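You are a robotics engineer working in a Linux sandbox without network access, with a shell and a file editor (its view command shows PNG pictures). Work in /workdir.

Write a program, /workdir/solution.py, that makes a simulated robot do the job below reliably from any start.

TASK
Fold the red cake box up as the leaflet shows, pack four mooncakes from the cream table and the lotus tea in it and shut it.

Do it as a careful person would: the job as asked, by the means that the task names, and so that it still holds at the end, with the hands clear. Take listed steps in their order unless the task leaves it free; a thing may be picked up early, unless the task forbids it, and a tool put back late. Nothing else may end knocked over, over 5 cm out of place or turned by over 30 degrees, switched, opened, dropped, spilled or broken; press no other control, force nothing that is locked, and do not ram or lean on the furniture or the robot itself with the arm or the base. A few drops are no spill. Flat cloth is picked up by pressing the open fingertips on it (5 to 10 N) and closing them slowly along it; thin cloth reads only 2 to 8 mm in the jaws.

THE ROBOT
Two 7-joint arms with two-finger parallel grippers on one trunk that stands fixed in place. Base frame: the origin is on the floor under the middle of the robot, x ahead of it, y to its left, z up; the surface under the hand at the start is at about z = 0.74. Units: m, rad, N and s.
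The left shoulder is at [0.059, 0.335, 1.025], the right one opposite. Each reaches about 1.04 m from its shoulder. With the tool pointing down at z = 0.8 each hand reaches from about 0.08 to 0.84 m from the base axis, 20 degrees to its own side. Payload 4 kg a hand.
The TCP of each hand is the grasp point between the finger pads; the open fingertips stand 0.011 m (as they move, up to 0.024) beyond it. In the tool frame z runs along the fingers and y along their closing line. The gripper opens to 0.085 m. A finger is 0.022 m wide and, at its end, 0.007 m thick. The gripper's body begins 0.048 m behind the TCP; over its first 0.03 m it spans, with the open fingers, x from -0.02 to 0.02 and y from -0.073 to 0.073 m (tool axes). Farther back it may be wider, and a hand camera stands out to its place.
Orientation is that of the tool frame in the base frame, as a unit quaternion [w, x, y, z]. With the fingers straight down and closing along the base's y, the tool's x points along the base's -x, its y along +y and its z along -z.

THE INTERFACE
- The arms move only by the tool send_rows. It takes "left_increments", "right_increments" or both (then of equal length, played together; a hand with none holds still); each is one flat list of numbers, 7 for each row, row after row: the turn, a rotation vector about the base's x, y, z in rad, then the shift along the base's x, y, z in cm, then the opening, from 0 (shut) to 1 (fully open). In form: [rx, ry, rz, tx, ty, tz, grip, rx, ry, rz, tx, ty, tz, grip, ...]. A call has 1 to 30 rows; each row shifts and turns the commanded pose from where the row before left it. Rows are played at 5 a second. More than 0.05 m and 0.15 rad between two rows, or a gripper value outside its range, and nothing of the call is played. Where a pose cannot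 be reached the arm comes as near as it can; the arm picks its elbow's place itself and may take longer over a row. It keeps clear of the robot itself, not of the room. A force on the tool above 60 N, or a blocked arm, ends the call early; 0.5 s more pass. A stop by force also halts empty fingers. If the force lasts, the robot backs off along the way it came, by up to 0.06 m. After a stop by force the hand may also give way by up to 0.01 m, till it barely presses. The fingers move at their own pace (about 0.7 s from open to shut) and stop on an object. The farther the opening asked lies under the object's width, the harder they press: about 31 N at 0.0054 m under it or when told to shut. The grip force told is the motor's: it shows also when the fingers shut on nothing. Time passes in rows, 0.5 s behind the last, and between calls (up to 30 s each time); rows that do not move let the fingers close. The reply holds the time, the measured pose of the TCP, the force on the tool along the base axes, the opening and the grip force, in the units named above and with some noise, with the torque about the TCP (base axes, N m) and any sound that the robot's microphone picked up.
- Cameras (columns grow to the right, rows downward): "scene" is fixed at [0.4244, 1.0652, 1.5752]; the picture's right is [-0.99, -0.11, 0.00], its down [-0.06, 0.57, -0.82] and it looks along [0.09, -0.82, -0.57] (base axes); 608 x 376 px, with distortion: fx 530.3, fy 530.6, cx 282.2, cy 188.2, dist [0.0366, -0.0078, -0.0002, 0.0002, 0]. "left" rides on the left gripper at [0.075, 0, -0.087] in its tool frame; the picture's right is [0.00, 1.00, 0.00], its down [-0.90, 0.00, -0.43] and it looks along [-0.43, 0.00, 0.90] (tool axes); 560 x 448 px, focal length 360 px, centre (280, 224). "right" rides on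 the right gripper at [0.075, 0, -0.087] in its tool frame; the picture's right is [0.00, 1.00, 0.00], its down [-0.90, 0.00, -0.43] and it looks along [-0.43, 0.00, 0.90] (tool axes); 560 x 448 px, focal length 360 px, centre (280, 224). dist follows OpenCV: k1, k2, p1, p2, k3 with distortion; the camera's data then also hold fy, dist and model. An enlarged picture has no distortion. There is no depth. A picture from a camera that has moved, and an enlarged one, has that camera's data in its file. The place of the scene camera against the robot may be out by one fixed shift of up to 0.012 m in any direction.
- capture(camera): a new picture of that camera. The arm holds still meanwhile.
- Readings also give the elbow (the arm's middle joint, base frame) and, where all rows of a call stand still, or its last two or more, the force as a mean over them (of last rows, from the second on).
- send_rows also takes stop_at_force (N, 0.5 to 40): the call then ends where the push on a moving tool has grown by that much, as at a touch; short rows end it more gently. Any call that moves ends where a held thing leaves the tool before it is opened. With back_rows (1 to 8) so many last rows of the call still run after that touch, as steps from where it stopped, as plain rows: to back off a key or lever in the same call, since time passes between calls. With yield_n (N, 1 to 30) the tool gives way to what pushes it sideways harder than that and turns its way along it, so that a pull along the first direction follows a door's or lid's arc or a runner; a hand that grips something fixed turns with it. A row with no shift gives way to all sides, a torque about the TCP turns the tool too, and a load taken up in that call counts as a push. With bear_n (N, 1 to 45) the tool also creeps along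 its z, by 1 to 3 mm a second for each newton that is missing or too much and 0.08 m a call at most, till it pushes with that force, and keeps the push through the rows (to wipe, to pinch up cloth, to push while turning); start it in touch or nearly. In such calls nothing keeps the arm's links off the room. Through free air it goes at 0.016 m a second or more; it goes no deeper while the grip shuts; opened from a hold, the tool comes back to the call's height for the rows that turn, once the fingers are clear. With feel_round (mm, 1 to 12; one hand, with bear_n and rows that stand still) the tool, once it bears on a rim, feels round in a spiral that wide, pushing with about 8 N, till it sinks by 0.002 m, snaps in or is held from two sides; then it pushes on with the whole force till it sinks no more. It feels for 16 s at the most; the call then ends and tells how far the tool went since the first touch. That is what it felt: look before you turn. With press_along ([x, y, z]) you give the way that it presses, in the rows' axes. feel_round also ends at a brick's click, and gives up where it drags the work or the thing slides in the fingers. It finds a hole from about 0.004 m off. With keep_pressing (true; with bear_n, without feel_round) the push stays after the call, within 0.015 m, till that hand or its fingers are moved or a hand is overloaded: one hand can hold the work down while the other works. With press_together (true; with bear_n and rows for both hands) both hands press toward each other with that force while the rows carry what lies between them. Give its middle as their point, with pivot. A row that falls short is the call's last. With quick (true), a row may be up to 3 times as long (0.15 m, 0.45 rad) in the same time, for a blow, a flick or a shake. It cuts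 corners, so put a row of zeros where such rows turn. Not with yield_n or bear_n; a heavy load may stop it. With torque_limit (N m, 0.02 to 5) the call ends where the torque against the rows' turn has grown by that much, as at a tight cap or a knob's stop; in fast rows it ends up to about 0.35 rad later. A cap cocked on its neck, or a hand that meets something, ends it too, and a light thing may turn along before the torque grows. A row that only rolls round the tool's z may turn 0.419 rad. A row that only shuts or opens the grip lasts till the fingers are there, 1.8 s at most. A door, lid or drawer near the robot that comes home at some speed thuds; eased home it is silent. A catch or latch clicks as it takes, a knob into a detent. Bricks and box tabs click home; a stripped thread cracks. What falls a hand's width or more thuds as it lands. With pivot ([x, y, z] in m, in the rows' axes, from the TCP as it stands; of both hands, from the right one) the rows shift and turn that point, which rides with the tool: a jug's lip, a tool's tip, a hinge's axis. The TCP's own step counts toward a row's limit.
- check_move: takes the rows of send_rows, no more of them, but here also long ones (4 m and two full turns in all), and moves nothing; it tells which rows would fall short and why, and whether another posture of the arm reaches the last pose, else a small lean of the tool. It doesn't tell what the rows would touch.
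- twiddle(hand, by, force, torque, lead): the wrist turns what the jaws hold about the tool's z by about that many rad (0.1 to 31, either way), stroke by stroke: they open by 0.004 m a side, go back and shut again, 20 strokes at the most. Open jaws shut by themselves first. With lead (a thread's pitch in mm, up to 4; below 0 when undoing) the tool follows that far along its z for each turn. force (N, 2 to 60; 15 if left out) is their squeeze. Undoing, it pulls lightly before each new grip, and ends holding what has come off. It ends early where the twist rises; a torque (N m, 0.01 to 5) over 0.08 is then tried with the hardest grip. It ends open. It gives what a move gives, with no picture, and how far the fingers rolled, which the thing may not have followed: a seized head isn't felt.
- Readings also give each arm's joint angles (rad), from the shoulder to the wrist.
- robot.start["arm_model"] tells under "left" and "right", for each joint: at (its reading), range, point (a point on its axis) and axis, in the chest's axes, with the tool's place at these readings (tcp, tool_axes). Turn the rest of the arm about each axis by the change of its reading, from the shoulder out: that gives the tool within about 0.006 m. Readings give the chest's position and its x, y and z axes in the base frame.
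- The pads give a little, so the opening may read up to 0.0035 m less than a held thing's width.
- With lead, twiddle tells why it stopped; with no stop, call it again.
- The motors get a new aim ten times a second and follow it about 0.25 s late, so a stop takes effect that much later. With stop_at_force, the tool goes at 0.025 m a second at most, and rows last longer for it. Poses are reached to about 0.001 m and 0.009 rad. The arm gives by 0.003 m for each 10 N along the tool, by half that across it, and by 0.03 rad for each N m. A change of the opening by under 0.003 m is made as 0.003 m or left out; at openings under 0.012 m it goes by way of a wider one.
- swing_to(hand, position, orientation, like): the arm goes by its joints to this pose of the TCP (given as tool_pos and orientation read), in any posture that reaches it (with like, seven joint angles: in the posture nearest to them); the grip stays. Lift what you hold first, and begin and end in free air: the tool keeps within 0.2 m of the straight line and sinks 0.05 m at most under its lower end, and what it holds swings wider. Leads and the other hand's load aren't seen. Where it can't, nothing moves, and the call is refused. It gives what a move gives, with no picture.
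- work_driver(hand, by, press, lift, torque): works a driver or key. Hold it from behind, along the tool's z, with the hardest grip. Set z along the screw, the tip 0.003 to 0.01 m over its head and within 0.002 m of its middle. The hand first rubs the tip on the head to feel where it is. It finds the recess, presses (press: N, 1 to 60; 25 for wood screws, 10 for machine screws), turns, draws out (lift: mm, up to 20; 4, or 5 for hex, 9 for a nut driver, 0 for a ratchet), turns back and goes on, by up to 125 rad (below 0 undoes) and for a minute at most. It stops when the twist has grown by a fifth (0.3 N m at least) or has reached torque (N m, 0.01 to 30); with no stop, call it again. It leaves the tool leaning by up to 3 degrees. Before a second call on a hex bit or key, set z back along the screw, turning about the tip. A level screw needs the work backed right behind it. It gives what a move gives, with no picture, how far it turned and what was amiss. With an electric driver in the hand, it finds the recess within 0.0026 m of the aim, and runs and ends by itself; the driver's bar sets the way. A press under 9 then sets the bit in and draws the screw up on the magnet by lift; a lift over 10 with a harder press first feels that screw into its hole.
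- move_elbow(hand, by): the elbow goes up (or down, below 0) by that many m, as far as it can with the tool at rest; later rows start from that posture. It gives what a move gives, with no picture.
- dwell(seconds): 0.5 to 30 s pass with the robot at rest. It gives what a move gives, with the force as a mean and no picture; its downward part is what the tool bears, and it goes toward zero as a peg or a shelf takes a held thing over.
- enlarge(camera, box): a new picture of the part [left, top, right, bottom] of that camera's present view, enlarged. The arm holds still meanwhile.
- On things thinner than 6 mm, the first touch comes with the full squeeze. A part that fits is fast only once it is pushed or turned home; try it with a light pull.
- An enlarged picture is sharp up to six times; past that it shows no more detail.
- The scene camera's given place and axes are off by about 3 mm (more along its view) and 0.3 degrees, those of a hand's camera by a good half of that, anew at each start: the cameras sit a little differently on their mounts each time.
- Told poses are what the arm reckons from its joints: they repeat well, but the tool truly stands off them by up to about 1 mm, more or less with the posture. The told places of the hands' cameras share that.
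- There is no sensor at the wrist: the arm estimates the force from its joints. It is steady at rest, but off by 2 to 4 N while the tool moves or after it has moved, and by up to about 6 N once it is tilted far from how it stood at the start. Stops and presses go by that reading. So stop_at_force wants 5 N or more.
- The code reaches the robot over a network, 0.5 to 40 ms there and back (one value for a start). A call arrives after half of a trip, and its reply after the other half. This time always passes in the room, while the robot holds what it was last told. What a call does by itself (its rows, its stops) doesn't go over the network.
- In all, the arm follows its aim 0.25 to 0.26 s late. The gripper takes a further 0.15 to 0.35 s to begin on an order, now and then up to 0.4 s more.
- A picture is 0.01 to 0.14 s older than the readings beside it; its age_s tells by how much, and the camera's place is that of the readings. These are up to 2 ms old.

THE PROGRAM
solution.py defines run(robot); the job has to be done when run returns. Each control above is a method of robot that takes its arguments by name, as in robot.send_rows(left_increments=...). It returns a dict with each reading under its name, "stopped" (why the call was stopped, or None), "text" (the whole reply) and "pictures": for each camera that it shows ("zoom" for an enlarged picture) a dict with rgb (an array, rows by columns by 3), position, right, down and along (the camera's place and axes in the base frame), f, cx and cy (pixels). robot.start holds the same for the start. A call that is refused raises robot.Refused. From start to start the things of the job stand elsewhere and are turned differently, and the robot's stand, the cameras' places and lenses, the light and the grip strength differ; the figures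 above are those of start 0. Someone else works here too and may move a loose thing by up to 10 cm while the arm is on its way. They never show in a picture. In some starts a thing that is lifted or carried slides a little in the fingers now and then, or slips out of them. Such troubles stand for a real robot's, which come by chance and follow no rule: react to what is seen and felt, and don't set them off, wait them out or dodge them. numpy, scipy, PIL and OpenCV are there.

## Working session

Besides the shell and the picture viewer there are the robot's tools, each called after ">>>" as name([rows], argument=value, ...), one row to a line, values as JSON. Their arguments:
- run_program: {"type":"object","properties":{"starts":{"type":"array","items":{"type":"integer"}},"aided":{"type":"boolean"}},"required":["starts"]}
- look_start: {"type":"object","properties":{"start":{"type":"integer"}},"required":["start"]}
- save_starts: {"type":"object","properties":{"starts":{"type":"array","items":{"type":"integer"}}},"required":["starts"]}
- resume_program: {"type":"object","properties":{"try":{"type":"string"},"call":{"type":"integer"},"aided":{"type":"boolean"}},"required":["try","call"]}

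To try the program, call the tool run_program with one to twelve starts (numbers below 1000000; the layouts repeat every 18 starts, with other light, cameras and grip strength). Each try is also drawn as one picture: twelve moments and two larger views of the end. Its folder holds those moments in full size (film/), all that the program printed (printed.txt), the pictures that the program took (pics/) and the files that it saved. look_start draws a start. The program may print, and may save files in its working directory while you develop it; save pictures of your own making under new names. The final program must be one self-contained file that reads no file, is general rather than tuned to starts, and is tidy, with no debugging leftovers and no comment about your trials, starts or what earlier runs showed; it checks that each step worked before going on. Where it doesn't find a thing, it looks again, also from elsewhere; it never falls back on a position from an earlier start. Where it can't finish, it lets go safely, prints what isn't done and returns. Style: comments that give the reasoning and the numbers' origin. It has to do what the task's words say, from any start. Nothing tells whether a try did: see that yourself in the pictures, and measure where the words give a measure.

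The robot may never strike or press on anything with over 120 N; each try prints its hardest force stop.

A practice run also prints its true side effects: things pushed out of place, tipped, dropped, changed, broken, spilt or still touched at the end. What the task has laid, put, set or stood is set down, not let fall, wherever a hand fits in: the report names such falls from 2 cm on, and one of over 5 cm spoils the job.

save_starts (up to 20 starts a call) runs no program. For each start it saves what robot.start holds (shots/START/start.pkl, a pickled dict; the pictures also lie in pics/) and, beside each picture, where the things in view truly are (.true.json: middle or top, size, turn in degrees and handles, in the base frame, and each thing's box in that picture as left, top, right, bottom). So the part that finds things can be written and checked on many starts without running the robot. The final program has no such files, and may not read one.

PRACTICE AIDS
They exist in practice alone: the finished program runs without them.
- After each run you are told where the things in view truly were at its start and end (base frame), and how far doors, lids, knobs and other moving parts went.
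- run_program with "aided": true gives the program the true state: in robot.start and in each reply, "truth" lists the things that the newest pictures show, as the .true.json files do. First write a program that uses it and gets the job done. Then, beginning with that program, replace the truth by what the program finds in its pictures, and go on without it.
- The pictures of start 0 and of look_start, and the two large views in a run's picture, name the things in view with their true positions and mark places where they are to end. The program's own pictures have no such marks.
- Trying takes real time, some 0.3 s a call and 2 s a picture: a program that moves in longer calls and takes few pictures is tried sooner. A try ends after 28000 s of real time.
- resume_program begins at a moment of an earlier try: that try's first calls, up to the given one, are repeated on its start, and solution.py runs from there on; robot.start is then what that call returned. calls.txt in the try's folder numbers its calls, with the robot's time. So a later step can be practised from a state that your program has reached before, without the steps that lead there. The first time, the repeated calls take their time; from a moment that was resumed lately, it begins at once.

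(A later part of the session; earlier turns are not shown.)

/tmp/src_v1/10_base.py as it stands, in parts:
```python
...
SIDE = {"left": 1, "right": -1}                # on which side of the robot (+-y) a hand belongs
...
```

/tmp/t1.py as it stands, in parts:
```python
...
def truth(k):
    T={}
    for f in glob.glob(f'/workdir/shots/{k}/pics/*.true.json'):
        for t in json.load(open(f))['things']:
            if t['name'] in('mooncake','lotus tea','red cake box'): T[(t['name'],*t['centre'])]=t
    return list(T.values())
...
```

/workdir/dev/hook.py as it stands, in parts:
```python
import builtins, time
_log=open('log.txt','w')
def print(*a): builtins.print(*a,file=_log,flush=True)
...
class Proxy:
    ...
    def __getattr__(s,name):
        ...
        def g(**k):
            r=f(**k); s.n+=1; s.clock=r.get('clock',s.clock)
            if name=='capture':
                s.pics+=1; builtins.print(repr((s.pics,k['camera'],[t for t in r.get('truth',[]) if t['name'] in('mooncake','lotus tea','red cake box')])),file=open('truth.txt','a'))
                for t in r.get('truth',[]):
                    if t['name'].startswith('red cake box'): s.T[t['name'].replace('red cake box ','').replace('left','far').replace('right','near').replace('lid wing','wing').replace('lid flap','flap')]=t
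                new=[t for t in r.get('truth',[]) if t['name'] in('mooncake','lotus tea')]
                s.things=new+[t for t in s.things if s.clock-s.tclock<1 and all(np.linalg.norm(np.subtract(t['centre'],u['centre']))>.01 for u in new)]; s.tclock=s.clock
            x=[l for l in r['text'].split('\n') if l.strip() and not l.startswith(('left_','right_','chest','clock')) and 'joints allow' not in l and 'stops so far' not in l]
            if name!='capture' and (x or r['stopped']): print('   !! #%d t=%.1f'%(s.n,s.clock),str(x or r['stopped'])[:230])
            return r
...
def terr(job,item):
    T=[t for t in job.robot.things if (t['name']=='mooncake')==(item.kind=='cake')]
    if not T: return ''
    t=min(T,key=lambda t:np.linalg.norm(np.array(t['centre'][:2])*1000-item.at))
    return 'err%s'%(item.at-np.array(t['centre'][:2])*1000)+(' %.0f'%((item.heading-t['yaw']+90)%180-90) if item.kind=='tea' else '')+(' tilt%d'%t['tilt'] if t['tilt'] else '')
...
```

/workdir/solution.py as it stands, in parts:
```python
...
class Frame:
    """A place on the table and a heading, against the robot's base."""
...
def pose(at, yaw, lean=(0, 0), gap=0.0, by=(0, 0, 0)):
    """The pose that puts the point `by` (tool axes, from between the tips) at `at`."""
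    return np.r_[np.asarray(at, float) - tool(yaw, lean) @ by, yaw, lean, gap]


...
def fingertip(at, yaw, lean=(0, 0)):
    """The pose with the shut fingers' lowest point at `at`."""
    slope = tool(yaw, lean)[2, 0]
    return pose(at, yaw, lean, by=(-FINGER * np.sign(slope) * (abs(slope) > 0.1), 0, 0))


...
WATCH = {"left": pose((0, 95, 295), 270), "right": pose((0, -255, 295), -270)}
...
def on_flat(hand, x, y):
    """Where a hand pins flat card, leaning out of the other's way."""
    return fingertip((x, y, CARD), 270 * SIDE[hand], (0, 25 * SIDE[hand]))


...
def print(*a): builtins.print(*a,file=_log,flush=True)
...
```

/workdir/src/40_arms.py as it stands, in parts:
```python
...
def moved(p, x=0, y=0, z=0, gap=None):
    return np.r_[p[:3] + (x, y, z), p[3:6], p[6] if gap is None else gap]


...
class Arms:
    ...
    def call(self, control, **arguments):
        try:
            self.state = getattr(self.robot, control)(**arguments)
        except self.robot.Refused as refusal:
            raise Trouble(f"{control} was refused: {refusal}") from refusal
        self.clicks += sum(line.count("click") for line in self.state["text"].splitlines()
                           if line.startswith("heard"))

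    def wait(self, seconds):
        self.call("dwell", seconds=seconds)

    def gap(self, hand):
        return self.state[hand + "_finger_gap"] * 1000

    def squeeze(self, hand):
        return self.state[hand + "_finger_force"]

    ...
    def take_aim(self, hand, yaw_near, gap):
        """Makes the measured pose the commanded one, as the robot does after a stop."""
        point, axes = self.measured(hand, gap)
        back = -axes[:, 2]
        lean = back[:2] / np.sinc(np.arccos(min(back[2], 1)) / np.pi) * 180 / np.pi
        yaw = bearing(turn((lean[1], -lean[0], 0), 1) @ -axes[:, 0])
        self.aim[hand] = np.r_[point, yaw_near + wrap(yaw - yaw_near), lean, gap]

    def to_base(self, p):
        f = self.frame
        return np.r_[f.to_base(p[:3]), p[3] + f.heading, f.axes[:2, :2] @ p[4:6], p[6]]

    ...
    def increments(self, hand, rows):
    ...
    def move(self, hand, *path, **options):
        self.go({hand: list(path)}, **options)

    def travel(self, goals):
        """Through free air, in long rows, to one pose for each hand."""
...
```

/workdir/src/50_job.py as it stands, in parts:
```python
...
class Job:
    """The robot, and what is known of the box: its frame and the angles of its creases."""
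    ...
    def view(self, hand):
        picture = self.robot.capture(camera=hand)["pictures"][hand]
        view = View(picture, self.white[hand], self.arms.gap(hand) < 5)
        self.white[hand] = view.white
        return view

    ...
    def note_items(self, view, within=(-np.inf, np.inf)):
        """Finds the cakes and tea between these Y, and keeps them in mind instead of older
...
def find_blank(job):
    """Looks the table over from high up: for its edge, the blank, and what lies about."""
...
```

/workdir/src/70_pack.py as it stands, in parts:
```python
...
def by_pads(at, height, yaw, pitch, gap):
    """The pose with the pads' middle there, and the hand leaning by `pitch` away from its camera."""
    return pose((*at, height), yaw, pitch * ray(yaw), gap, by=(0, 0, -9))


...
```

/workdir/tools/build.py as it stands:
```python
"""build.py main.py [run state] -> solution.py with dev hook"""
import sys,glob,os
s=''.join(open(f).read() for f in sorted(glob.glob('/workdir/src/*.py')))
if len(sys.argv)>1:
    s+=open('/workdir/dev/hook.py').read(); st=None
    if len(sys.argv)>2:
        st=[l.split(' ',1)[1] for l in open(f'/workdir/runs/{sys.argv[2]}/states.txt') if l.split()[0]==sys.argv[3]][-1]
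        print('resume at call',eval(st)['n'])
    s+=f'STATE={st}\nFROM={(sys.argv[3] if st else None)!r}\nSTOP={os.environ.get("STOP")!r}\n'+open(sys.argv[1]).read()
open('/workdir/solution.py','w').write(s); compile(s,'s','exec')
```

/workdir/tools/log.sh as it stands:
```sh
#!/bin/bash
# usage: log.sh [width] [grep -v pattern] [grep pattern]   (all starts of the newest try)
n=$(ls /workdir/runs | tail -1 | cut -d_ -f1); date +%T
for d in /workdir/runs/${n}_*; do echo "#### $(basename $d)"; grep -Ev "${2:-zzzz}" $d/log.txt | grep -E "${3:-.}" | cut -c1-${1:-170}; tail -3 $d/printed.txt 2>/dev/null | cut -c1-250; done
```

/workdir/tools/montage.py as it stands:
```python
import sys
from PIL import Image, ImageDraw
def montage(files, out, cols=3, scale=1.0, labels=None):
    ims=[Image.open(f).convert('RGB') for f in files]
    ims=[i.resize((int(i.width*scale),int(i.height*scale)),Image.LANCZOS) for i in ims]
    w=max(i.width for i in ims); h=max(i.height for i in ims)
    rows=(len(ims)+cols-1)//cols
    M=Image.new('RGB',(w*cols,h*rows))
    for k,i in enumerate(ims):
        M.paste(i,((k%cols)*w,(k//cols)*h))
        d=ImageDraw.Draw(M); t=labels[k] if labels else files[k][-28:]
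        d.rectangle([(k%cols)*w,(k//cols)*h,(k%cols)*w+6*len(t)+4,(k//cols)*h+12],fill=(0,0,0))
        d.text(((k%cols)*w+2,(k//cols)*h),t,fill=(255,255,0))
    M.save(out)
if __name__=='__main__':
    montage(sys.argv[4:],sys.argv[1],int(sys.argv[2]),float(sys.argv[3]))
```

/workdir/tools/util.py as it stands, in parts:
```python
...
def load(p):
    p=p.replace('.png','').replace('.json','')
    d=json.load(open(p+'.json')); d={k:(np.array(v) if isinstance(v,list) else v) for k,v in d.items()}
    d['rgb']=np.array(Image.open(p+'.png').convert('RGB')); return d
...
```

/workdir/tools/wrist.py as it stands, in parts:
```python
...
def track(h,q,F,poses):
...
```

```bash
cd /workdir; grep -B3 -A3 'meet the other' runs/062_start*/log.txt | cut -c1-230; grep -h -A2 -B1 'meet the other' runs/05[89]*/log.txt | cut -c1-200; diff <(sed -n '/^def lock_front/,/^def fold_front/p' runs/058_start1/solution.py) <(sed -n '/^def lock_front/,/^def fold_front/p' runs/059_start1/solution.py); cat > /tmp/w.py <<'E'
import sys; sys.path.insert(0,'/workdir/tools'); from wrist import *
for x,y in ((500,40),(500,130),(590,60)):
  for lean in ((-15,-5),(-18,0)):
    F=Frame(x,y,0)
    track('right',[-19,37,-69,75,34,90,-137],F,[WATCH['right'],on_flat('right',0,-55),pose((-70,-30,85),-270,(-5,-15)),fingertip((-75,84,83),-270,lean),fingertip((-75,84,40),-270,lean),pose((-70,-60,110),-270,(-5,-10)),WATCH['right']]); print()
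E
python3 /tmp/w.py | awk 'NR%8==3||NR%8==4||NR%8==5||NR%8==0'
```

```text
runs/062_start4/log.txt-   item 130 cake [ 161.3 -308.6] 30 (52, 52, 27) 0.97 yaw -165 pitch 0 err[ 0.6 -0.7]
runs/062_start4/log.txt-   item 80 cake [ 161.5 -307.7] 12 (52, 52, 27) 1.04 yaw -165 pitch 0 err[1.  0.1]
runs/062_start4/log.txt-   grip 46.8 48.0 3.3
runs/062_start4/log.txt:   !! #253 t=488.3 ['right hand out of reach, approached as far as the arm can: row 25 (row 25: the arm would meet the other arm; short by 0.016 m and 0.035 rad)']
runs/062_start4/log.txt-  broke   #253 r [15.9 -4.  70.1] F[-0.4  0.3 -0.9] g47.5/2
runs/062_start4/log.txt-  down    #255 r [ 162.  -308.1    5.5] F[-0.2 -0.3 -0.2] g47.5/3
runs/062_start4/log.txt-Trouble in fetch: a pose was out of reach
[ -70.  -30.   85. -270.   -5.  -15.    0.] [   2.   44.  -54.  106.   47.   38. -169.] [ 350. -327. 1329.]
[ -75.   84.   83. -270.  -15.   -5.    0.] [  45.   42.  -18.   90.   34.   42. -172.] [ 259. -136. 1341.]
[ -75.   84.   40. -270.  -15.   -5.    0.] [  49.   45.  -12.   92.   32.   35. -172.] [ 256. -110. 1325.]

[ -70.  -30.   85. -270.   -5.  -15.    0.] [   2.   44.  -54.  106.   47.   38. -169.] [ 350. -327. 1329.]
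[ -75.   84.   83. -270.  -18.    0.    0.] [  54.   42.  -10.   87.   32.   46. -172.] [ 231. -105. 1336.]
[ -75.   84.   40. -270.  -18.    0.    0.] [  57.   46.   -4.   89.   30.   40. -172.] [ 227.  -79. 1318.]

[ -70.  -30.   85. -270.   -5.  -15.    0.] [  16.   48.  -50.   95.   45.   42. -172.] [ 359. -251. 1310.]
[ -75.   84.   83. -270.  -15.   -5.    0.] [  52.   50.  -20.   71.   34.   53. -172.] [ 265.  -81. 1295.]
[ -75.   84.   40. -270.  -15.   -5.    0.] [  54.   53.  -15.   74.   32.   47. -172.] [ 261.  -62. 1279.]

[ -70.  -30.   85. -270.   -5.  -15.    0.] [  16.   48.  -50.   95.   45.   42. -172.] [ 359. -251. 1310.]
[ -75.   84.   83. -270.  -18.    0.    0.] [  58.   52.  -14.   67.   33.   58. -172.] [ 242.  -54. 1285.]
[ -75.   84.   40. -270.  -18.    0.    0.] [  60.   55.   -9.   69.   30.   52. -172.] [ 236.  -36. 1269.]

[ -70.  -30.   85. -270.   -5.  -15.    0.] [   2.   54.  -57.   89.   48.   49. -160.] [ 398. -327. 1276.]
[ -75.   84.   83. -270.  -15.   -5.    0.] [  30.   55.  -42.   73.   52.   58. -172.] [ 358. -164. 1271.]
[ -75.   84.   40. -270.  -15.   -5.    0.] [  34.   56.  -34.   75.   49.   50. -172.] [ 353. -143. 1263.]

[ -70.  -30.   85. -270.   -5.  -15.    0.] [   2.   54.  -57.   89.   48.   49. -160.] [ 398. -327. 1276.]
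[ -75.   84.   83. -270.  -18.    0.    0.] [  37.   54.  -34.   70.   50.   60. -172.] [ 334. -130. 1274.]
[ -75.   84.   40. -270.  -18.    0.    0.] [  41.   56.  -26.   72.   46.   53. -172.] [ 326. -109. 1264.]
```

```bash
cd /workdir; for s in 4 8 9; do echo "#### $s"; sed -n '/^== back/,$p' runs/062_start$s/log.txt | grep -Ev '^  (under|over|left off|flap|down2|down3) |peek|   lid ' | cut -c1-210 | ( [ $s = 8 ] && cat || grep -E 'grip|!!|Trouble|slant|==' ); done
```

```text
#### 4
== back #228 t=446 real 819
   !! #236 t=456.9 ['stopped in row 9 (right hand): the held thing left the tool; the commanded pose is now the measured one']
   grip 46.8 47.5 1.3
   grip 45.3 46.8 3.1
   grip 46.8 48.0 3.3
   !! #253 t=488.3 ['right hand out of reach, approached as far as the arm can: row 25 (row 25: the arm would meet the other arm; short by 0.016 m and 0.035 rad)']
Trouble in fetch: a pose was out of reach
   !! #267 t=509.1 ['stopped in row 9 (right hand): the held thing left the tool; the commanded pose is now the measured one']
   grip 46.8 47.3 1.7
   grip 45.5 46.8 3.8
   grip 46.8 48.0 1.8
   grip 45.5 47.3 4.3
   grip 46.8 47.5 2.3
   grip 45.8 46.8 4.7
   grip 48.0 49.9 18.3
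== packed #319 t=594 real 1044
   !! #332 t=614.8 ['stopped in row 3 (right hand): the held thing left the tool; the commanded pose is now the measured one']
slant #347 t=634 p61 [570.3 120.4  -3.3] err[-1.7 -4.6  0.7] (wt 86) bw=92/90 l=87/91 f=68/89
== shut #347 t=634 real 1138
#### 8
== back #294 t=566 real 1042
   item 130 cake [  20.1 -480.6] 39 (52, 52, 27) 0.95 yaw -183 pitch 0 err[2.4 0.1]
   item 80 cake [  20.2 -480.7] 8 (52, 52, 27) 1.09 yaw -183 pitch 0 err[2.5 0. ]
   !! #302 t=576.1 ['stopped in row 9 (right hand): the held thing left the tool; the commanded pose is now the measured one']
   grip 46.8 48.2 0.0
   !! #304 t=579.4 ['stopped in row 9 (right hand): the held thing left the tool; the commanded pose is now the measured one']
   grip 45.3 45.7 1.1
   !! #306 t=583.4 ['stopped in row 9 (right hand): the held thing left the tool; the commanded pose is now the measured one']
   grip 43.8 44.6 1.0
   grip 42.3 43.9 2.9
  carried #310 r [-57.8 -30.2  71.7] F[ 0.8 -0.5 -0.1] g43.9/2
  down    #311 r [-57.5 -29.6   8.6] F[-0.1 -0.6  0.9] g43.9/3
look #315 t=601 p40 [503.5 132.7   1.2] err[ 1.5 -2.3  0.2] bw=37/?
   items c[104. 285.]err[-0.2  0.1] c[ 113. -478.]err[0.2 0.2] c[-106.  226.]err[ 2.  -3.7] t[ 119. -346.]err[ 3.  -2.4] 1 c[-61. -31.]err[-0.6 -0.8]
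   item 130 cake [ 114.4 -478.1] 49 (52, 52, 27) 0.96 yaw -182 pitch 0 err[1.6 0. ]
   item 80 cake [ 114.1 -478.3] 15 (52, 52, 27) 1.04 yaw -182 pitch 0 err[ 1.3 -0.2]
   !! #323 t=612.0 ['stopped in row 9 (right hand): the held thing left the tool; the commanded pose is now the measured one']
   grip 46.8 47.5 1.5
   grip 45.4 46.8 2.4
   grip 44.4 46.4 4.7
  carried #328 r [ 0.6 -5.8 71.2] F[-0.3 -0.9 -0.8] g46.4/5
  down    #329 r [ 0.2 -5.5  8.1] F[-0.9 -2.   0.8] g46.4/4
look #333 t=632 p44 [503.2 132.7   1.2] err[ 1.2 -2.3  0.2] bw=37/?
   items c[104. 285.]err[-0.2  0.1] c[-106.  226.]err[ 2.  -3.7] t[ 119. -346.]err[ 3.  -2.4] 1 c[-60. -32.]err[-0.  -1.5] c[-0. -6.]err[ 0.  -0.7]
   item 130 cake [-107.3  226.5] 21 (52, 52, 27) 0.95 yaw 182 pitch 0 err[ 0.4 -3. ]
   item 80 cake [-107.2  226.9] 54 (52, 52, 27) 0.90 yaw 183 pitch 0 err[ 0.4 -2.7]
   grip 46.8 47.5 1.6
   grip 45.4 47.2 2.9
  carried #343 l [-53.8  37.9  70.9] F[-1.9 -1.1  0.4] g47.2/3
  down    #344 l [-53.9  38.1   8.4] F[-0.2  0.6 -0.3] g47.2/3
look #348 t=654 p48 [503.7 133.2   1. ] err[ 1.7 -1.8 -0. ] bw=37/?
   items c[103. 285.]err[-0.2  0.1] c[-60. -33.]err[-0.  -1.4] c[-1. -7.]err[-0.4 -0.6] c[-53.  36.]err[ 0.6 -0.5] t[ 119. -345.]err[ 3.1 -1.5] 0
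   item 130 cake [104.8 282.5] 52 (52, 52, 27) 0.92 yaw 188 pitch 0 err[ 1.5 -2.5]
   item 80 cake [104.8 282.5] 28 (52, 52, 27) 0.97 yaw 188 pitch 0 err[ 1.6 -2.5]
   grip 46.8 47.9 2.1
   grip 45.7 47.2 3.7
  carried #358 l [53.4 38.  70.4] F[-0.7 -0.5 -1.7] g47.2/3
  down    #359 l [53.7 37.8  8.7] F[-0.9  0.3 -0.3] g47.2/3
look #363 t=676 p52 [503.  133.    1.1] err[ 1.  -2.   0.1] bw=37/?
   items t[ 120. -345.]err[ 3.1 -1.5] 0 c[-60. -32.]err[ 0.1 -1.3] c[-0. -7.]err[-0.3 -0.6] c[54. 37.]err[-0.4  0.5] c[-53.  37.]err[ 0.3 -0.1]
   item 130 tea [ 116.7 -343.9] 105 (50, 40, 28) 0.99 yaw -166 pitch 0 err[ 0.1 -0.7] 0
   item 80 tea [ 116.7 -343.8] 105 (50, 40, 28) 1.05 yaw -166 pitch 0 err[ 0.2 -0.6] 0
   grip 48.0 50.0 15.9
  carried #372 r [ 59.1 -33.   70.9] F[ 0.7 -0.4 -0.5] g50.0/16
  down    #373 r [ 59.1 -33.3   9.3] F[-0.2 -1.2  0.8] g50.0/16
look #377 t=698 p56 [503.2 132.5   1.1] err[ 1.2 -2.5  0.1] bw=37/?
   items c[-60. -32.]err[-0.6 -1.2] c[-0. -6.]err[ 0.1 -0.4] c[55. 36.]err[ 0.6 -0.2] c[-53.  37.]err[ 0.8 -0.1] t[ 61. -34.]err[ 2.8 -1.5] -1
== packed #377 t=698 real 1237
  down    #384 l [ 0.1 70.5 63.9] F[-2.6  3.4 -1.5] g0.0/22 r [  1.2 -52.7  52.2] F[-2.7 -5.9  6. ] g73.1/4
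   !! #391 t=720.5 ['stopped in row 1 (right hand): the held thing left the tool; the commanded pose is now the measured one']
  shut    #392 l [ -0.5 115.1  69.4] F[-1.6 -1.1 -1.5] g0.0/22 r [ -0.2 -49.7  44.7] F[ 0.5 -2.2  3.4] g72.4/1
  pressed #395 l [-0.6 59.8 50.9] F[-0.6  0.6  0.2] g0.0/21 r [ -0.4 -49.9  43.9] F[-0.3 -1.6  2.7] g71.6/0
look #402 t=738 p63 [503.2 132.2   1.2] err[ 1.2 -4.8  0.2] bw=94/90 l=76/91 (f 89)
slant #405 t=741 p65 [503.2 132.2   1.2] err[ 1.2 -4.8  0.2] bw=92/90 l=88/91 f=66/89
== shut #405 t=741 real 1330
#### 9
== back #249 t=474 real 885
   grip 46.8 47.9 2.1
   grip 45.7 47.6 3.3
   grip 46.8 49.3 5.1
   grip 46.8 47.9 2.1
   grip 45.7 47.6 3.6
   grip 46.8 47.9 2.8
   grip 46.1 47.6 3.4
   grip 48.0 50.0 17.4
== packed #325 t=593 real 1055
   !! #339 t=617.3 ['stopped in row 1 (right hand): the held thing left the tool; the commanded pose is now the measured one']
slant #353 t=638 p59 [555.2  85.8  -2. ] err[-3.8 -1.2 -0. ] bw=92/90 l=87/91 f=70/89 (nw 89)
== shut #353 t=638 real 1152
```

```bash
cd /workdir; python3 - <<'E'
for l in open('runs/062_start8/truth.txt'):
    n,c,T=eval(l)
    if n in (37,38,39,40,44,56):
        for t in T:
            if t['name']=='mooncake' and (n!=44): print(n,c,{k:v for k,v in t.items() if k not in('name','box')})
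E
sed -n '299,316p' runs/062_start8/calls.txt | tr '\n' ';'; grep -h -E '^   grip|carried' runs/057_start{0,7,13}/log.txt | cut -c1-90 | sed 's/\[.*\]//' | tr '\n' ';'; ls runs/062_start8/pics | tail -60 | grep png | tr '\n' ' '
```

```text
37 right {'centre': [0.602, 0.42, 0.753], 'size': [0.052, 0.052, 0.027], 'yaw': -38.0, 'tilt': 0, 'foot_top_z': [0.74, 0.767]}
37 right {'centre': [0.626, -0.343, 0.753], 'size': [0.052, 0.052, 0.027], 'yaw': -5.0, 'tilt': 0, 'foot_top_z': [0.74, 0.767]}
37 right {'centre': [0.53, -0.348, 0.753], 'size': [0.052, 0.052, 0.027], 'yaw': -8.0, 'tilt': 0, 'foot_top_z': [0.74, 0.767]}
37 right {'centre': [0.391, 0.36, 0.753], 'size': [0.052, 0.052, 0.027], 'yaw': -75.0, 'tilt': 0, 'foot_top_z': [0.74, 0.767]}
38 right {'centre': [0.602, 0.42, 0.753], 'size': [0.052, 0.052, 0.027], 'yaw': -38.0, 'tilt': 0, 'foot_top_z': [0.74, 0.767]}
38 right {'centre': [0.626, -0.343, 0.753], 'size': [0.052, 0.052, 0.027], 'yaw': -5.0, 'tilt': 0, 'foot_top_z': [0.74, 0.767]}
38 right {'centre': [0.53, -0.348, 0.753], 'size': [0.052, 0.052, 0.027], 'yaw': -8.0, 'tilt': 0, 'foot_top_z': [0.74, 0.767]}
38 right {'centre': [0.391, 0.36, 0.753], 'size': [0.052, 0.052, 0.027], 'yaw': -75.0, 'tilt': 0, 'foot_top_z': [0.74, 0.767]}
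39 left {'centre': [0.444, 0.101, 0.756], 'size': [0.052, 0.052, 0.027], 'yaw': -5.0, 'tilt': 0, 'foot_top_z': [0.743, 0.77]}
39 left {'centre': [0.626, -0.343, 0.753], 'size': [0.052, 0.052, 0.027], 'yaw': -5.0, 'tilt': 0, 'foot_top_z': [0.74, 0.767]}
39 left {'centre': [0.391, 0.36, 0.753], 'size': [0.052, 0.052, 0.027], 'yaw': -75.0, 'tilt': 0, 'foot_top_z': [0.74, 0.767]}
39 left {'centre': [0.602, 0.42, 0.753], 'size': [0.052, 0.052, 0.027], 'yaw': -38.0, 'tilt': 0, 'foot_top_z': [0.74, 0.767]}
40 right {'centre': [0.444, 0.101, 0.756], 'size': [0.052, 0.052, 0.027], 'yaw': -5.0, 'tilt': 0, 'foot_top_z': [0.743, 0.77]}
40 right {'centre': [0.626, -0.343, 0.753], 'size': [0.052, 0.052, 0.027], 'yaw': -5.0, 'tilt': 0, 'foot_top_z': [0.74, 0.767]}
40 right {'centre': [0.391, 0.36, 0.753], 'size': [0.052, 0.052, 0.027], 'yaw': -75.0, 'tilt': 0, 'foot_top_z': [0.74, 0.767]}
40 right {'centre': [0.602, 0.42, 0.753], 'size': [0.052, 0.052, 0.027], 'yaw': -38.0, 'tilt': 0, 'foot_top_z': [0.74, 0.767]}
56 right {'centre': [0.444, 0.101, 0.756], 'size': [0.052, 0.052, 0.027], 'yaw': -5.0, 'tilt': 0, 'foot_top_z': [0.743, 0.77]}
56 right {'centre': [0.503, 0.127, 0.756], 'size': [0.052, 0.052, 0.027], 'yaw': -3.0, 'tilt': 0, 'foot_top_z': [0.743, 0.77]}
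56 right {'centre': [0.449, 0.169, 0.756], 'size': [0.052, 0.052, 0.027], 'yaw': 11.0, 'tilt': 0, 'foot_top_z': [0.743, 0.77]}
56 right {'centre': [0.557, 0.17, 0.756], 'size': [0.052, 0.052, 0.027], 'yaw': 44.0, 'tilt': 0, 'foot_top_z': [0.743, 0.77]}
299 570.6 s capture;300 571.8 s send_rows;301 573.3 s send_rows;302 576.1 s send_rows;303 576.9 s send_rows;304 579.4 s send_rows;305 580.6 s send_rows;306 583.4 s send_rows;307 584.1 s send_rows;308 586.8 s send_rows;309 591.0 s send_rows;310 595.1 s send_rows;311 596.6 s send_rows;312 598.3 s send_rows;313 601.0 s send_rows;314 601.0 s capture;315 601.0 s capture;316 603.6 s send_rows;   grip 46.3 47.1 4.7;  carried #250 r  g47.1/4;   grip 46.3 56.4 0.0;   grip 44.8 45.900000000000006 11.3;  carried #268 r  g46.8/5;   grip 46.3 47.7 4.1;  carried #282 l  g47.7/4;   grip 46.3 47.7 4.5;  carried #296 l  g47.7/5;   grip 48.0 50.1 17.8;  carried #310 r  g50.1/18;   grip 46.3 47.6 4.2;  carried #239 r  g47.6/4;   grip 46.3 47.6 4.8;  carried #254 r  g47.6/4;   grip 46.3 47.6 3.2;   grip 45.35263157894737 47.1 4.6;  carried #269 l  g47.1/4;   grip 46.3 47.6 3.8;   grip 45.66842105263158 47.6 4.1;  carried #284 l  g47.6/4;   grip 38.0 40.0 18.3;  carried #298 r  g40.0/18;   grip 46.3 48.0 3.0;   grip 45.24736842105263 47.5 4.6;  carried #257 r  g47.5/5;   grip 46.3 49.3 6.5;  carried #271 r  g49.3/6;   grip 46.3 47.5 1.9;   grip 44.8 47.300000000000004 3.2;   grip 43.85263157894737 46.699999999999996 5.9;  carried #291 l  g46.7/6;   grip 46.3 47.5 1.6;   grip 44.8 46.699999999999996 5.0;  carried #306 l  g46.7/4;   grip 48.0 50.0 3.4;   grip 47.1578947368421 50.0 4.7;  carried #321 r  g50.0/5;339_right.png 342_right.png 344_right.png 360_left.png 361_right.png 364_right.png 366_right.png 379_left.png 380_right.png 383_left.png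 385_left.png 394_left.png 395_right.png 398_left.png 401_left.png 410_left.png 411_right.png 414_right.png 416_right.png 425_left.png 426_right.png 434_scene.png 436_scene.png 438_scene.png 442_scene.png 445_scene.png 450_left.png 451_right.png 453_left.png 454_right.png 
```

```bash
cd /workdir; python3 - <<'E'
import sys,json,numpy as np; sys.path.insert(0,'tools')
from PIL import Image
from montage import montage
d='runs/062_start8/pics/'; fs=[]
def crop(name,p,r):
    c=json.load(open(d+name+'.json')); v=np.array(p)-c['position']; z=v@c['along']
    u=c['cx']+c['f']*(v@c['right'])/z; w=c['cy']+c['f']*(v@c['down'])/z; s=c['f']*r/z
    Image.open(d+name+'.png').crop((int(u-s),int(w-s),int(u+s),int(w+s))).resize((400,400),Image.LANCZOS).save('/tmp/c%d.png'%len(fs)); fs.append('/tmp/c%d.png'%(len(fs)))
crop('344_right',(.53,-.348,.753),.05); crop('360_left',(.444,.101,.756),.05); crop('425_left',(.503,.135,.756),.11)
montage(fs,'view/a.png',3,1,['before','after','all'])
E
cat tools/util.py | head -20
```

```text
import json, numpy as np, cv2, glob
from PIL import Image
def load(p):
    p=p.replace('.png','').replace('.json','')
    d=json.load(open(p+'.json')); d={k:(np.array(v) if isinstance(v,list) else v) for k,v in d.items()}
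    d['rgb']=np.array(Image.open(p+'.png').convert('RGB')); return d
def project(c,P):
    P=np.asarray(P,float)-c['position']
    z=P@c['along']; x=P@c['right']/z; y=P@c['down']/z
    if 'dist' in c:
        k1,k2,p1,p2,k3=c['dist']; r2=x*x+y*y; g=1+k1*r2+k2*r2**2+k3*r2**3
        x,y=x*g+2*p1*x*y+p2*(r2+2*x*x),y*g+p1*(r2+2*y*y)+2*p2*x*y
    return np.stack([c['cx']+c['f']*x,c['cy']+c.get('fy',c['f'])*y],-1)
def Rz(a): return np.array([[np.cos(a),-np.sin(a),0],[np.sin(a),np.cos(a),0],[0,0,1]])
def ortho(c,o,yaw,xr,yr,res,z=0.7425):
    xs=np.arange(xr[1],xr[0],-res); ys=np.arange(yr[1],yr[0],-res)
    X,Y=np.meshgrid(xs,ys,indexing='ij')
    P=np.stack([X,Y,0*X],-1)@Rz(yaw).T+[o[0],o[1],z]
    uv=(project(c,P)-0.5).astype(np.float32)
    im=cv2.remap(c['rgb'],uv[...,0],uv[...,1],cv2.INTER_CUBIC)
```

View /workdir/view/a.png

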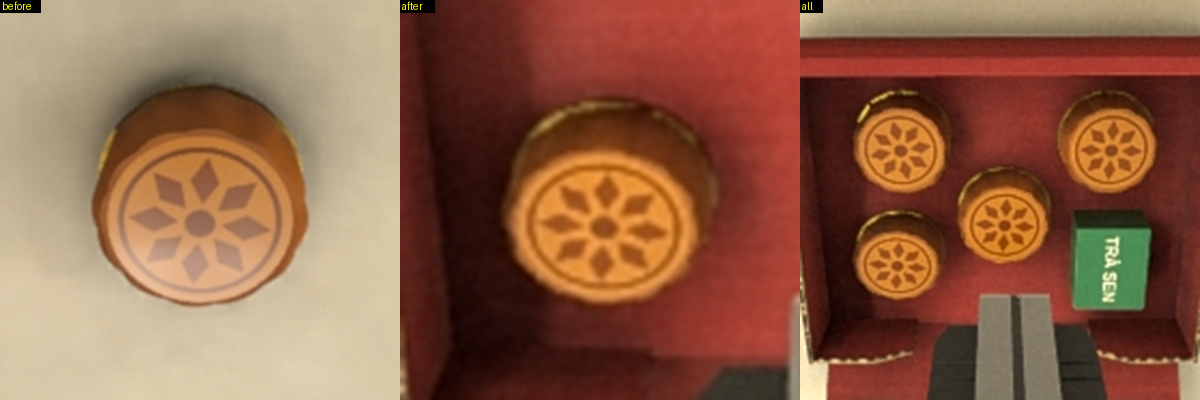

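```bash
cd /workdir; cat > dev/g1.py <<'E'
def run(robot):
    job=Job(Proxy(robot)); arms=job.arms; find_blank(job); arms.frame=Frame(); job.robot.T={}
    cakes=[i for i in job.items if i.kind=='cake' and i.at[0]<760]
    def rd(h): return '%.1f/%.1f'%(arms.gap(h),arms.squeeze(h))
    for k,item in enumerate(cakes[:3]):
        h='left' if item.at[1]>0 else 'right'; yaw=180*SIDE[h]
        arms.travel({h:by_pads(item.at,300,yaw,0,74)}); arms.move(h,by_pads(item.at,80,yaw,0,74))
        item=min(job.note_items(job.view(h)),key=lambda o:np.linalg.norm(o.at-item.at))
        low=by_pads(item.at,14.5,yaw,0,74); arms.move(h,low); print('cake',k,h,terr(job,item))
        def to(g,n=1):
            try: arms.call('send_rows',**{h+'_increments':arms.increments(h,[arms.to_base(moved(low,gap=g))]*n)})
            except Trouble as e: print(e)
            return rd(h)+('*' if arms.state['stopped'] else '')
        def probe(g,frm=56):
            to(frm); a=to(g); arms.wait(1); return '%.1f: %s %s'%(g,a,rd(h))
        if k==0: print(' | '.join(probe(g) for g in (51,50,49,48,50,47,50,46,50,49,48)))
        if k==1:
            arms.move(h,*[moved(low,gap=51.8)]*4,*[moved(low,gap=46.8)]*5); print('old',rd(h))
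            print(' | '.join(probe(g) for g in (51,50,49,48)))
        if k==2: print(' | '.join(probe(g,f) for g,f in ((49,74),(51,56),(50,56),(48,74),(51,56),(50,56))))
        to(74); arms.move(h,by_pads(item.at,80,yaw,0,74)); job.view(h); arms.travel({h:by_pads(item.at,330,yaw,0,74)})
E
cat >> dev/hook.py <<'E'
E
sed -i "s/            x=\[l for l in r\['text'\]/            builtins.print(s.n,name[:4],*[np.round(np.degrees(r[h+'_joint angles'])).astype(int) for h in HANDS],file=_jl,flush=True)\n&/; s/^_log=open('log.txt','w')/&; _jl=open('joints.txt','w')/" dev/hook.py; python3 tools/build.py dev/g1.py
```

```text
(no output)
```

>>> run_program(starts=[8,16], aided=true)

```text
start 8: the program crashed; ended at 2 s after 2 calls; force stops 0; side effects: none; picture: runs/063_start8/film.png
truly, at the start (base frame, m): red cake box middle [0.483, 0.101, 0.741], turned 144.0 degrees; mooncake middle [0.602, 0.42, 0.753], turned -38.0 degrees; red cake box inside top [0.482, 0.1, 0.743], turned 144.0 degrees; mooncake middle [0.626, -0.343, 0.753], turned -5.0 degrees; mooncake middle [0.53, -0.348, 0.753], turned -8.0 degrees; mooncake middle [0.391, 0.36, 0.753], turned -75.0 degrees; lotus tea middle [0.625, -0.208, 0.754], turned -74.0 degrees; red cake box right front ear middle [0.443, 0.269, 0.741], turned to -0.0 degrees (shut 90.0, open 0.0); red cake box left lid wing middle [0.452, -0.147, 0.741], turned to 0.0 degrees (shut 90.0, open 0.0); red cake box front wall middle [0.547, 0.191, 0.741], turned to -0.0 degrees (shut 90.0, open 0.0); red cake box wall top middle [0.564, 0.213, 0.741], turned to -0.0 degrees (shut 90.0, open 0.0); red cake box inner wall middle [0.579, 0.235, 0.741], turned to -0.0 degrees (shut 90.0, open 0.0);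 red cake box left back ear middle [0.524, -0.064, 0.741], turned to 0.0 degrees (shut 90.0, open 0.0); red cake box right side middle [0.377, 0.178, 0.741], turned to 0.0 degrees (shut 90.0, open 0.0); red cake box lid middle [0.356, -0.074, 0.741], turned to 0.0 degrees (shut 90.0, open 0.0); red cake box back wall middle [0.418, 0.011, 0.741], turned to -0.0 degrees (shut 90.0, open 0.0)
truly, at the end (base frame, m): red cake box middle [0.483, 0.101, 0.741], turned 144.0 degrees; mooncake middle [0.602, 0.42, 0.753], turned -38.0 degrees; red cake box inside top [0.482, 0.1, 0.743], turned 144.0 degrees; mooncake middle [0.626, -0.343, 0.753], turned -5.0 degrees; mooncake middle [0.53, -0.348, 0.753], turned -8.0 degrees; mooncake middle [0.391, 0.36, 0.753], turned -75.0 degrees; lotus tea middle [0.625, -0.208, 0.754], turned -74.0 degrees; red cake box right front ear middle [0.443, 0.269, 0.741], turned to -0.0 degrees (shut 90.0, open 0.0); red cake box right side middle [0.377, 0.178, 0.741], turned to 0.0 degrees (shut 90.0, open 0.0); red cake box left lid wing middle [0.452, -0.147, 0.741], turned to 0.0 degrees (shut 90.0, open 0.0); red cake box front wall middle [0.547, 0.191, 0.741], turned to -0.0 degrees (shut 90.0, open 0.0); red cake box wall top middle [0.564, 0.213, 0.741], turned to -0.0 degrees (shut 90.0, open 0.0); red cake box lid flap middle [0.297, -0.156, 0.741], turned to 0.0 degrees (shut 90.0, open 0.0); red cake box inner wall middle [0.579, 0.235, 0.741], turned to -0.0 degrees (shut 90.0, open 0.0); red cake box lid middle [0.356, -0.074, 0.741], turned to 0.0 degrees (shut 90.0, open 0.0); red cake box right back ear middle [0.312, 0.088, 0.741], turned to 0.0 degrees (shut 90.0, open 0.0)
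truly, parts that move: red cake box right front ear turns from 90 (shut) to 0 (open) degrees: -0 at the start, -0 to -0 on the way, -0 at the end; red cake box left lid wing turns from 90 (shut) to 0 (open) degrees: 0 at the start, 0 to 0 on the way, 0 at the end; red cake box front wall turns from 90 (shut) to 0 (open) degrees: -0 at the start, -0 to -0 on the way, -0 at the end; red cake box wall top turns from 90 (shut) to 0 (open) degrees: -0 at the start, -0 to -0 on the way, -0 at the end; red cake box inner wall turns from 90 (shut) to 0 (open) degrees: -0 at the start, -0 to -0 on the way, -0 at the end; red cake box left back ear turns from 90 (shut) to 0 (open) degrees: 0 at the start, 0 to 0 on the way, 0 at the end; red cake box right side turns from 90 (shut) to 0 (open) degrees: 0 at the start, 0 to 0 on the way, 0 at the end; red cake box lid turns from 90 (shut) to 0 (open) degrees: 0 at the start, 0 to 0 on the way, 0 at the end
Traceback (most recent call last):
  File "solution.py", line 1591, in run
    job=Job(Proxy(robot)); arms=job.arms; find_blank(job); arms.frame=Frame(); job.robot.T={}
                                          ~~~~~~~~~~^^^^^
  File "solution.py", line 734, in find_blank
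    views += [job.view(hand) for hand in HANDS]
              ~~~~~~~~^^^^^^
  File "solution.py", line 625, in view
    picture = self.robot.capture(camera=hand)["pictures"][hand]
              ~~~~~~~~~~~~~~~~~~^^^^^^^^^^^^^
  File "solution.py", line 1545, in g
    builtins.print(s.n,name[:4],*[np.round(np.degrees(r[h+'_joint angles'])).astype(int) for h in HANDS],file=_jl,flush=True)
                                                      ~^^^^^^^^^^^^^^^^^^^
KeyError: 'left_joint angles'

start 16: the program crashed; ended at 2 s after 2 calls; force stops 0; side effects: none; picture: runs/063_start16/film.png
truly, at the start (base frame, m): red cake box middle [0.526, -0.033, 0.741], turned -177.0 degrees; mooncake middle [0.736, -0.302, 0.753], turned 91.0 degrees; red cake box inside top [0.526, -0.035, 0.743], turned -177.0 degrees; mooncake middle [0.427, 0.283, 0.753], turned -94.0 degrees; mooncake middle [0.724, -0.419, 0.753], turned -121.0 degrees; mooncake middle [0.552, 0.256, 0.753], turned -42.0 degrees; lotus tea middle [0.808, -0.228, 0.754], turned -167.0 degrees; red cake box inner wall middle [0.518, 0.131, 0.741], turned to -0.0 degrees (shut 90.0, open 0.0); red cake box wall top middle [0.519, 0.105, 0.741], turned to -0.0 degrees (shut 90.0, open 0.0); red cake box front wall middle [0.52, 0.077, 0.741], turned to -0.0 degrees (shut 90.0, open 0.0); red cake box lid flap middle [0.542, -0.35, 0.741], turned to 0.0 degrees (shut 90.0, open 0.0); red cake box lid middle [0.537, -0.249, 0.741], turned to 0.0 degrees (shut 90.0, open 0.0); red cake box left front ear middle [0.651, 0.085, 0.741], turned to -0.0 degrees (shut 90.0, open 0.0); red cake box left lid wing middle [0.657, -0.247, 0.741], turned to 0.0 degrees (shut 90.0, open 0.0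); red cake box right lid wing middle [0.416, -0.259, 0.741], turned to 0.0 degrees (shut 90.0, open 0.0); red cake box back wall middle [0.531, -0.144, 0.741], turned to -0.0 degrees (shut 90.0, open 0.0)
truly, at the end (base frame, m): red cake box middle [0.526, -0.033, 0.741], turned -177.0 degrees; mooncake middle [0.736, -0.302, 0.753], turned 91.0 degrees; red cake box inside top [0.526, -0.035, 0.743], turned -177.0 degrees; mooncake middle [0.427, 0.283, 0.753], turned -94.0 degrees; mooncake middle [0.724, -0.419, 0.753], turned -121.0 degrees; mooncake middle [0.552, 0.256, 0.753], turned -42.0 degrees; lotus tea middle [0.808, -0.228, 0.754], turned -167.0 degrees; red cake box right lid wing middle [0.416, -0.259, 0.741], turned to 0.0 degrees (shut 90.0, open 0.0); red cake box right back ear middle [0.401, -0.15, 0.741], turned to 0.0 degrees (shut 90.0, open 0.0); red cake box lid middle [0.537, -0.249, 0.741], turned to 0.0 degrees (shut 90.0, open 0.0); red cake box inner wall middle [0.518, 0.131, 0.741], turned to -0.0 degrees (shut 90.0, open 0.0); red cake box back wall middle [0.531, -0.144, 0.741], turned to -0.0 degrees (shut 90.0, open 0.0); red cake box lid flap middle [0.542, -0.35, 0.741], turned to 0.0 degrees (shut 90.0, open 0.0); red cake box wall top middle [0.519, 0.105, 0.741], turned to -0.0 degrees (shut 90.0, open 0.0); red cake box right front ear middle [0.39, 0.072, 0.741], turned to -0.0 degrees (shut 90.0, open 0.0); red cake box front wall middle [0.52, 0.077, 0.741], turned to -0.0 degrees (shut 90.0, open 0.0)
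truly, parts that move: red cake box inner wall turns from 90 (shut) to 0 (open) degrees: -0 at the start, -0 to -0 on the way, -0 at the end; red cake box wall top turns from 90 (shut) to 0 (open) degrees: -0 at the start, -0 to -0 on the way, -0 at the end; red cake box front wall turns from 90 (shut) to 0 (open) degrees: -0 at the start, -0 to -0 on the way, -0 at the end; red cake box lid flap turns from 90 (shut) to 0 (open) degrees: 0 at the start, 0 to 0 on the way, 0 at the end; red cake box lid turns from 90 (shut) to 0 (open) degrees: 0 at the start, 0 to 0 on the way, 0 at the end; red cake box left front ear turns from 90 (shut) to 0 (open) degrees: -0 at the start, -0 to -0 on the way, -0 at the end; red cake box left lid wing turns from 90 (shut) to 0 (open) degrees: 0 at the start, 0 to 0 on the way, 0 at the end; red cake box right lid wing turns from 90 (shut) to 0 (open) degrees: 0 at the start, 0 to 0 on the way, 0 at the end
Traceback (most recent call last):
  File "solution.py", line 1591, in run
    job=Job(Proxy(robot)); arms=job.arms; find_blank(job); arms.frame=Frame(); job.robot.T={}
                                          ~~~~~~~~~~^^^^^
  File "solution.py", line 734, in find_blank
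    views += [job.view(hand) for hand in HANDS]
              ~~~~~~~~^^^^^^
  File "solution.py", line 625, in view
    picture = self.robot.capture(camera=hand)["pictures"][hand]
              ~~~~~~~~~~~~~~~~~~^^^^^^^^^^^^^
  File "solution.py", line 1545, in g
    builtins.print(s.n,name[:4],*[np.round(np.degrees(r[h+'_joint angles'])).astype(int) for h in HANDS],file=_jl,flush=True)
                                                      ~^^^^^^^^^^^^^^^^^^^
KeyError: 'left_joint angles'
```

```bash
cd /workdir; tools/log.sh 420 'blank|!!'
```

```text
09:38:01
#### 063_start16
    builtins.print(s.n,name[:4],*[np.round(np.degrees(r[h+'_joint angles'])).astype(int) for h in HANDS],file=_jl,flush=True)
                                                      ~^^^^^^^^^^^^^^^^^^^
KeyError: 'left_joint angles'
#### 063_start8
    builtins.print(s.n,name[:4],*[np.round(np.degrees(r[h+'_joint angles'])).astype(int) for h in HANDS],file=_jl,flush=True)
                                                      ~^^^^^^^^^^^^^^^^^^^
KeyError: 'left_joint angles'
```

```bash
cd /workdir; sed -i "s/^            builtins.print(s.n,name\[:4\]/            if 'left_joint angles' in r: builtins.print(s.n,name[:4]/" dev/hook.py; python3 tools/build.py dev/g1.py
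```

```text
(no output)
```

>>> run_program(starts=[8], aided=true)

```text
start 8: the program ran to its end; ended at 119 s after 95 calls; force stops 0; side effects: none; picture: runs/064_start8/film.png
truly, at the start (base frame, m): red cake box middle [0.483, 0.101, 0.741], turned 144.0 degrees; mooncake middle [0.602, 0.42, 0.753], turned -38.0 degrees; red cake box inside top [0.482, 0.1, 0.743], turned 144.0 degrees; mooncake middle [0.626, -0.343, 0.753], turned -5.0 degrees; mooncake middle [0.53, -0.348, 0.753], turned -8.0 degrees; mooncake middle [0.391, 0.36, 0.753], turned -75.0 degrees; lotus tea middle [0.625, -0.208, 0.754], turned -74.0 degrees; red cake box right front ear middle [0.443, 0.269, 0.741], turned to -0.0 degrees (shut 90.0, open 0.0); red cake box left lid wing middle [0.452, -0.147, 0.741], turned to 0.0 degrees (shut 90.0, open 0.0); red cake box front wall middle [0.547, 0.191, 0.741], turned to -0.0 degrees (shut 90.0, open 0.0); red cake box wall top middle [0.564, 0.213, 0.741], turned to -0.0 degrees (shut 90.0, open 0.0); red cake box inner wall middle [0.579, 0.235, 0.741], turned to -0.0 degrees (shut 90.0, open 0.0); red cake box left back ear middle [0.524, -0.064, 0.741], turned to 0.0 degrees (shut 90.0, open 0.0); red cake box right side middle [0.377, 0.178, 0.741], turned to 0.0 degrees (shut 90.0, open 0.0); red cake box lid middle [0.356, -0.074, 0.741], turned to 0.0 degrees (shut 90.0, open 0.0); red cake box back wall middle [0.418, 0.011, 0.741], turned to -0.0 degrees (shut 90.0, open 0.0)
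truly, at the end (base frame, m): red cake box middle [0.483, 0.101, 0.741], turned 144.0 degrees; mooncake middle [0.547, 0.478, 0.753], turned -108.0 degrees; red cake box inside top [0.482, 0.1, 0.743], turned 144.0 degrees; mooncake middle [0.626, -0.343, 0.753], turned -7.0 degrees; mooncake middle [0.53, -0.348, 0.753], turned -8.0 degrees; mooncake middle [0.39, 0.358, 0.753], turned -76.0 degrees; lotus tea middle [0.625, -0.208, 0.754], turned -74.0 degrees; red cake box right front ear middle [0.443, 0.269, 0.741], turned to -0.0 degrees (shut 90.0, open 0.0); red cake box right side middle [0.377, 0.178, 0.741], turned to 0.0 degrees (shut 90.0, open 0.0); red cake box inner wall middle [0.579, 0.235, 0.741], turned to -0.0 degrees (shut 90.0, open 0.0); red cake box wall top middle [0.564, 0.213, 0.741], turned to -0.0 degrees (shut 90.0, open 0.0); red cake box front wall middle [0.547, 0.191, 0.741], turned to -0.0 degrees (shut 90.0, open 0.0); red cake box left lid wing middle [0.452, -0.147, 0.741], turned to 0.0 degrees (shut 90.0, open 0.0); red cake box right back ear middle [0.312, 0.088, 0.741], turned to 0.0 degrees (shut 90.0, open 0.0); red cake box left back ear middle [0.524, -0.064, 0.741], turned to 0.0 degrees (shut 90.0, open 0.0)
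truly, parts that move: red cake box right front ear turns from 90 (shut) to 0 (open) degrees: -0 at the start, -0 to -0 on the way, -0 at the end; red cake box left lid wing turns from 90 (shut) to 0 (open) degrees: 0 at the start, 0 to 0 on the way, 0 at the end; red cake box front wall turns from 90 (shut) to 0 (open) degrees: -0 at the start, -0 to -0 on the way, -0 at the end; red cake box wall top turns from 90 (shut) to 0 (open) degrees: -0 at the start, -0 to -0 on the way, -0 at the end; red cake box inner wall turns from 90 (shut) to 0 (open) degrees: -0 at the start, -0 to -0 on the way, -0 at the end; red cake box left back ear turns from 90 (shut) to 0 (open) degrees: 0 at the start, 0 to 0 on the way, 0 at the end; red cake box right side turns from 90 (shut) to 0 (open) degrees: 0 at the start, 0 to 0 on the way, 0 at the end; red cake box lid turns from 90 (shut) to 0 (open) degrees: 0 at the start, 0 to 0 on the way, 0 at the end
```

```bash
cd /workdir; tools/log.sh 420 'blank|!!'
```

```text
09:40:54
#### 064_start8
cake 0 left err[ 1.  -2.7]
51.0: 51.1/0.1 51.1/0.1 | 50.0: 50.0/0.1 50.0/0.1 | 49.0: 49.3/0.0 49.3/0.0 | 48.0: 47.9/0.1 47.9/0.0 | 50.0: 50.0/0.0 50.0/0.0 | 47.0: 47.2/0.0 47.2/0.0 | 50.0: 50.0/0.0 50.0/0.0 | 46.0: 46.1/0.0 46.1/0.2 | 50.0: 50.0/0.0 50.0/0.1 | 49.0: 49.3/0.0 49.3/0.0 | 48.0: 47.9/0.1 47.9/0.0
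cake 1 left err[ 0.2 -2.9]
old 47.5/1.9
51.0: 51.1/0.1 51.1/0.1 | 50.0: 50.4/0.0 50.4/0.1 | 49.0: 49.7/0.6 49.7/0.5 | 48.0: 49.0/0.7 48.2/0.3
cake 2 right err[ 1.6 -0.5]
49.0: 49.3/0.0 49.3/0.0 | 51.0: 51.1/0.0 51.1/0.0 | 50.0: 50.4/0.1 50.4/0.0 | 48.0: 48.2/0.2 48.2/0.6 | 51.0: 51.5/0.1 51.5/0.0 | 50.0: 50.4/0.1 50.4/0.0
```

```bash
cd /workdir; cat > dev/g2.py <<'E'
def run(robot):
    job=Job(Proxy(robot)); arms=job.arms; find_blank(job); arms.frame=Frame(); job.robot.T={}
    cakes=sorted([i for i in job.items if i.kind=='cake' and i.at[0]<760],key=lambda i:(i.at[1]>0,i.at[0]))
    def rd(h): return '%.1f/%.1f'%(arms.gap(h),arms.squeeze(h))
    for k,item in enumerate(cakes):
        h='left' if item.at[1]>0 else 'right'; yaw=182*SIDE[h]
        arms.travel({h:by_pads(item.at,300,yaw,0,74)})
        for _ in range(3):
            arms.move(h,by_pads(item.at,150,yaw,0,74)); arms.move(h,by_pads(item.at,80,yaw,0,74))
            item=min([o for o in job.note_items(job.view(h)) if o.kind=='cake'],key=lambda o:np.linalg.norm(o.at-item.at))
        low=by_pads(item.at,14.5,yaw,0,74); arms.move(h,low); print('cake',k,h,terr(job,item))
        def to(*gs):
            t=arms.state['clock']
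            arms.call('send_rows',**{h+'_increments':arms.increments(h,[arms.to_base(moved(low,gap=g)) for g in gs])})
            if arms.state['stopped']: arms.take_aim(h,yaw,gs[-1])
            return '%.1f: %s'%(gs[-1],rd(h))+('*' if arms.state['stopped'] else '')+' (%.1fs)'%(arms.state['clock']-t)
        def dw(): arms.wait(.5); return rd(h)
        if k in(0,2):
            for g in (46.8,45.3,43.8)[:3-k//2]:
                print(to(*[g+5]*4,*[g]*5),to(g) if arms.state['stopped'] else '',dw(),dw())
        else:
            for g in (46.8,45.8,44.8,46.8):
                print(to(56),to(g),dw(),dw(),dw())
        print(to(56),to(46.8),dw())
        to(74); arms.move(h,by_pads(item.at,80,yaw,0,74)); job.view(h); print([t['yaw'] for t in job.robot.things]); arms.travel({h:by_pads(item.at,330,yaw,0,74)})
E
python3 tools/build.py dev/g2.py
```

```text
(no output)
```

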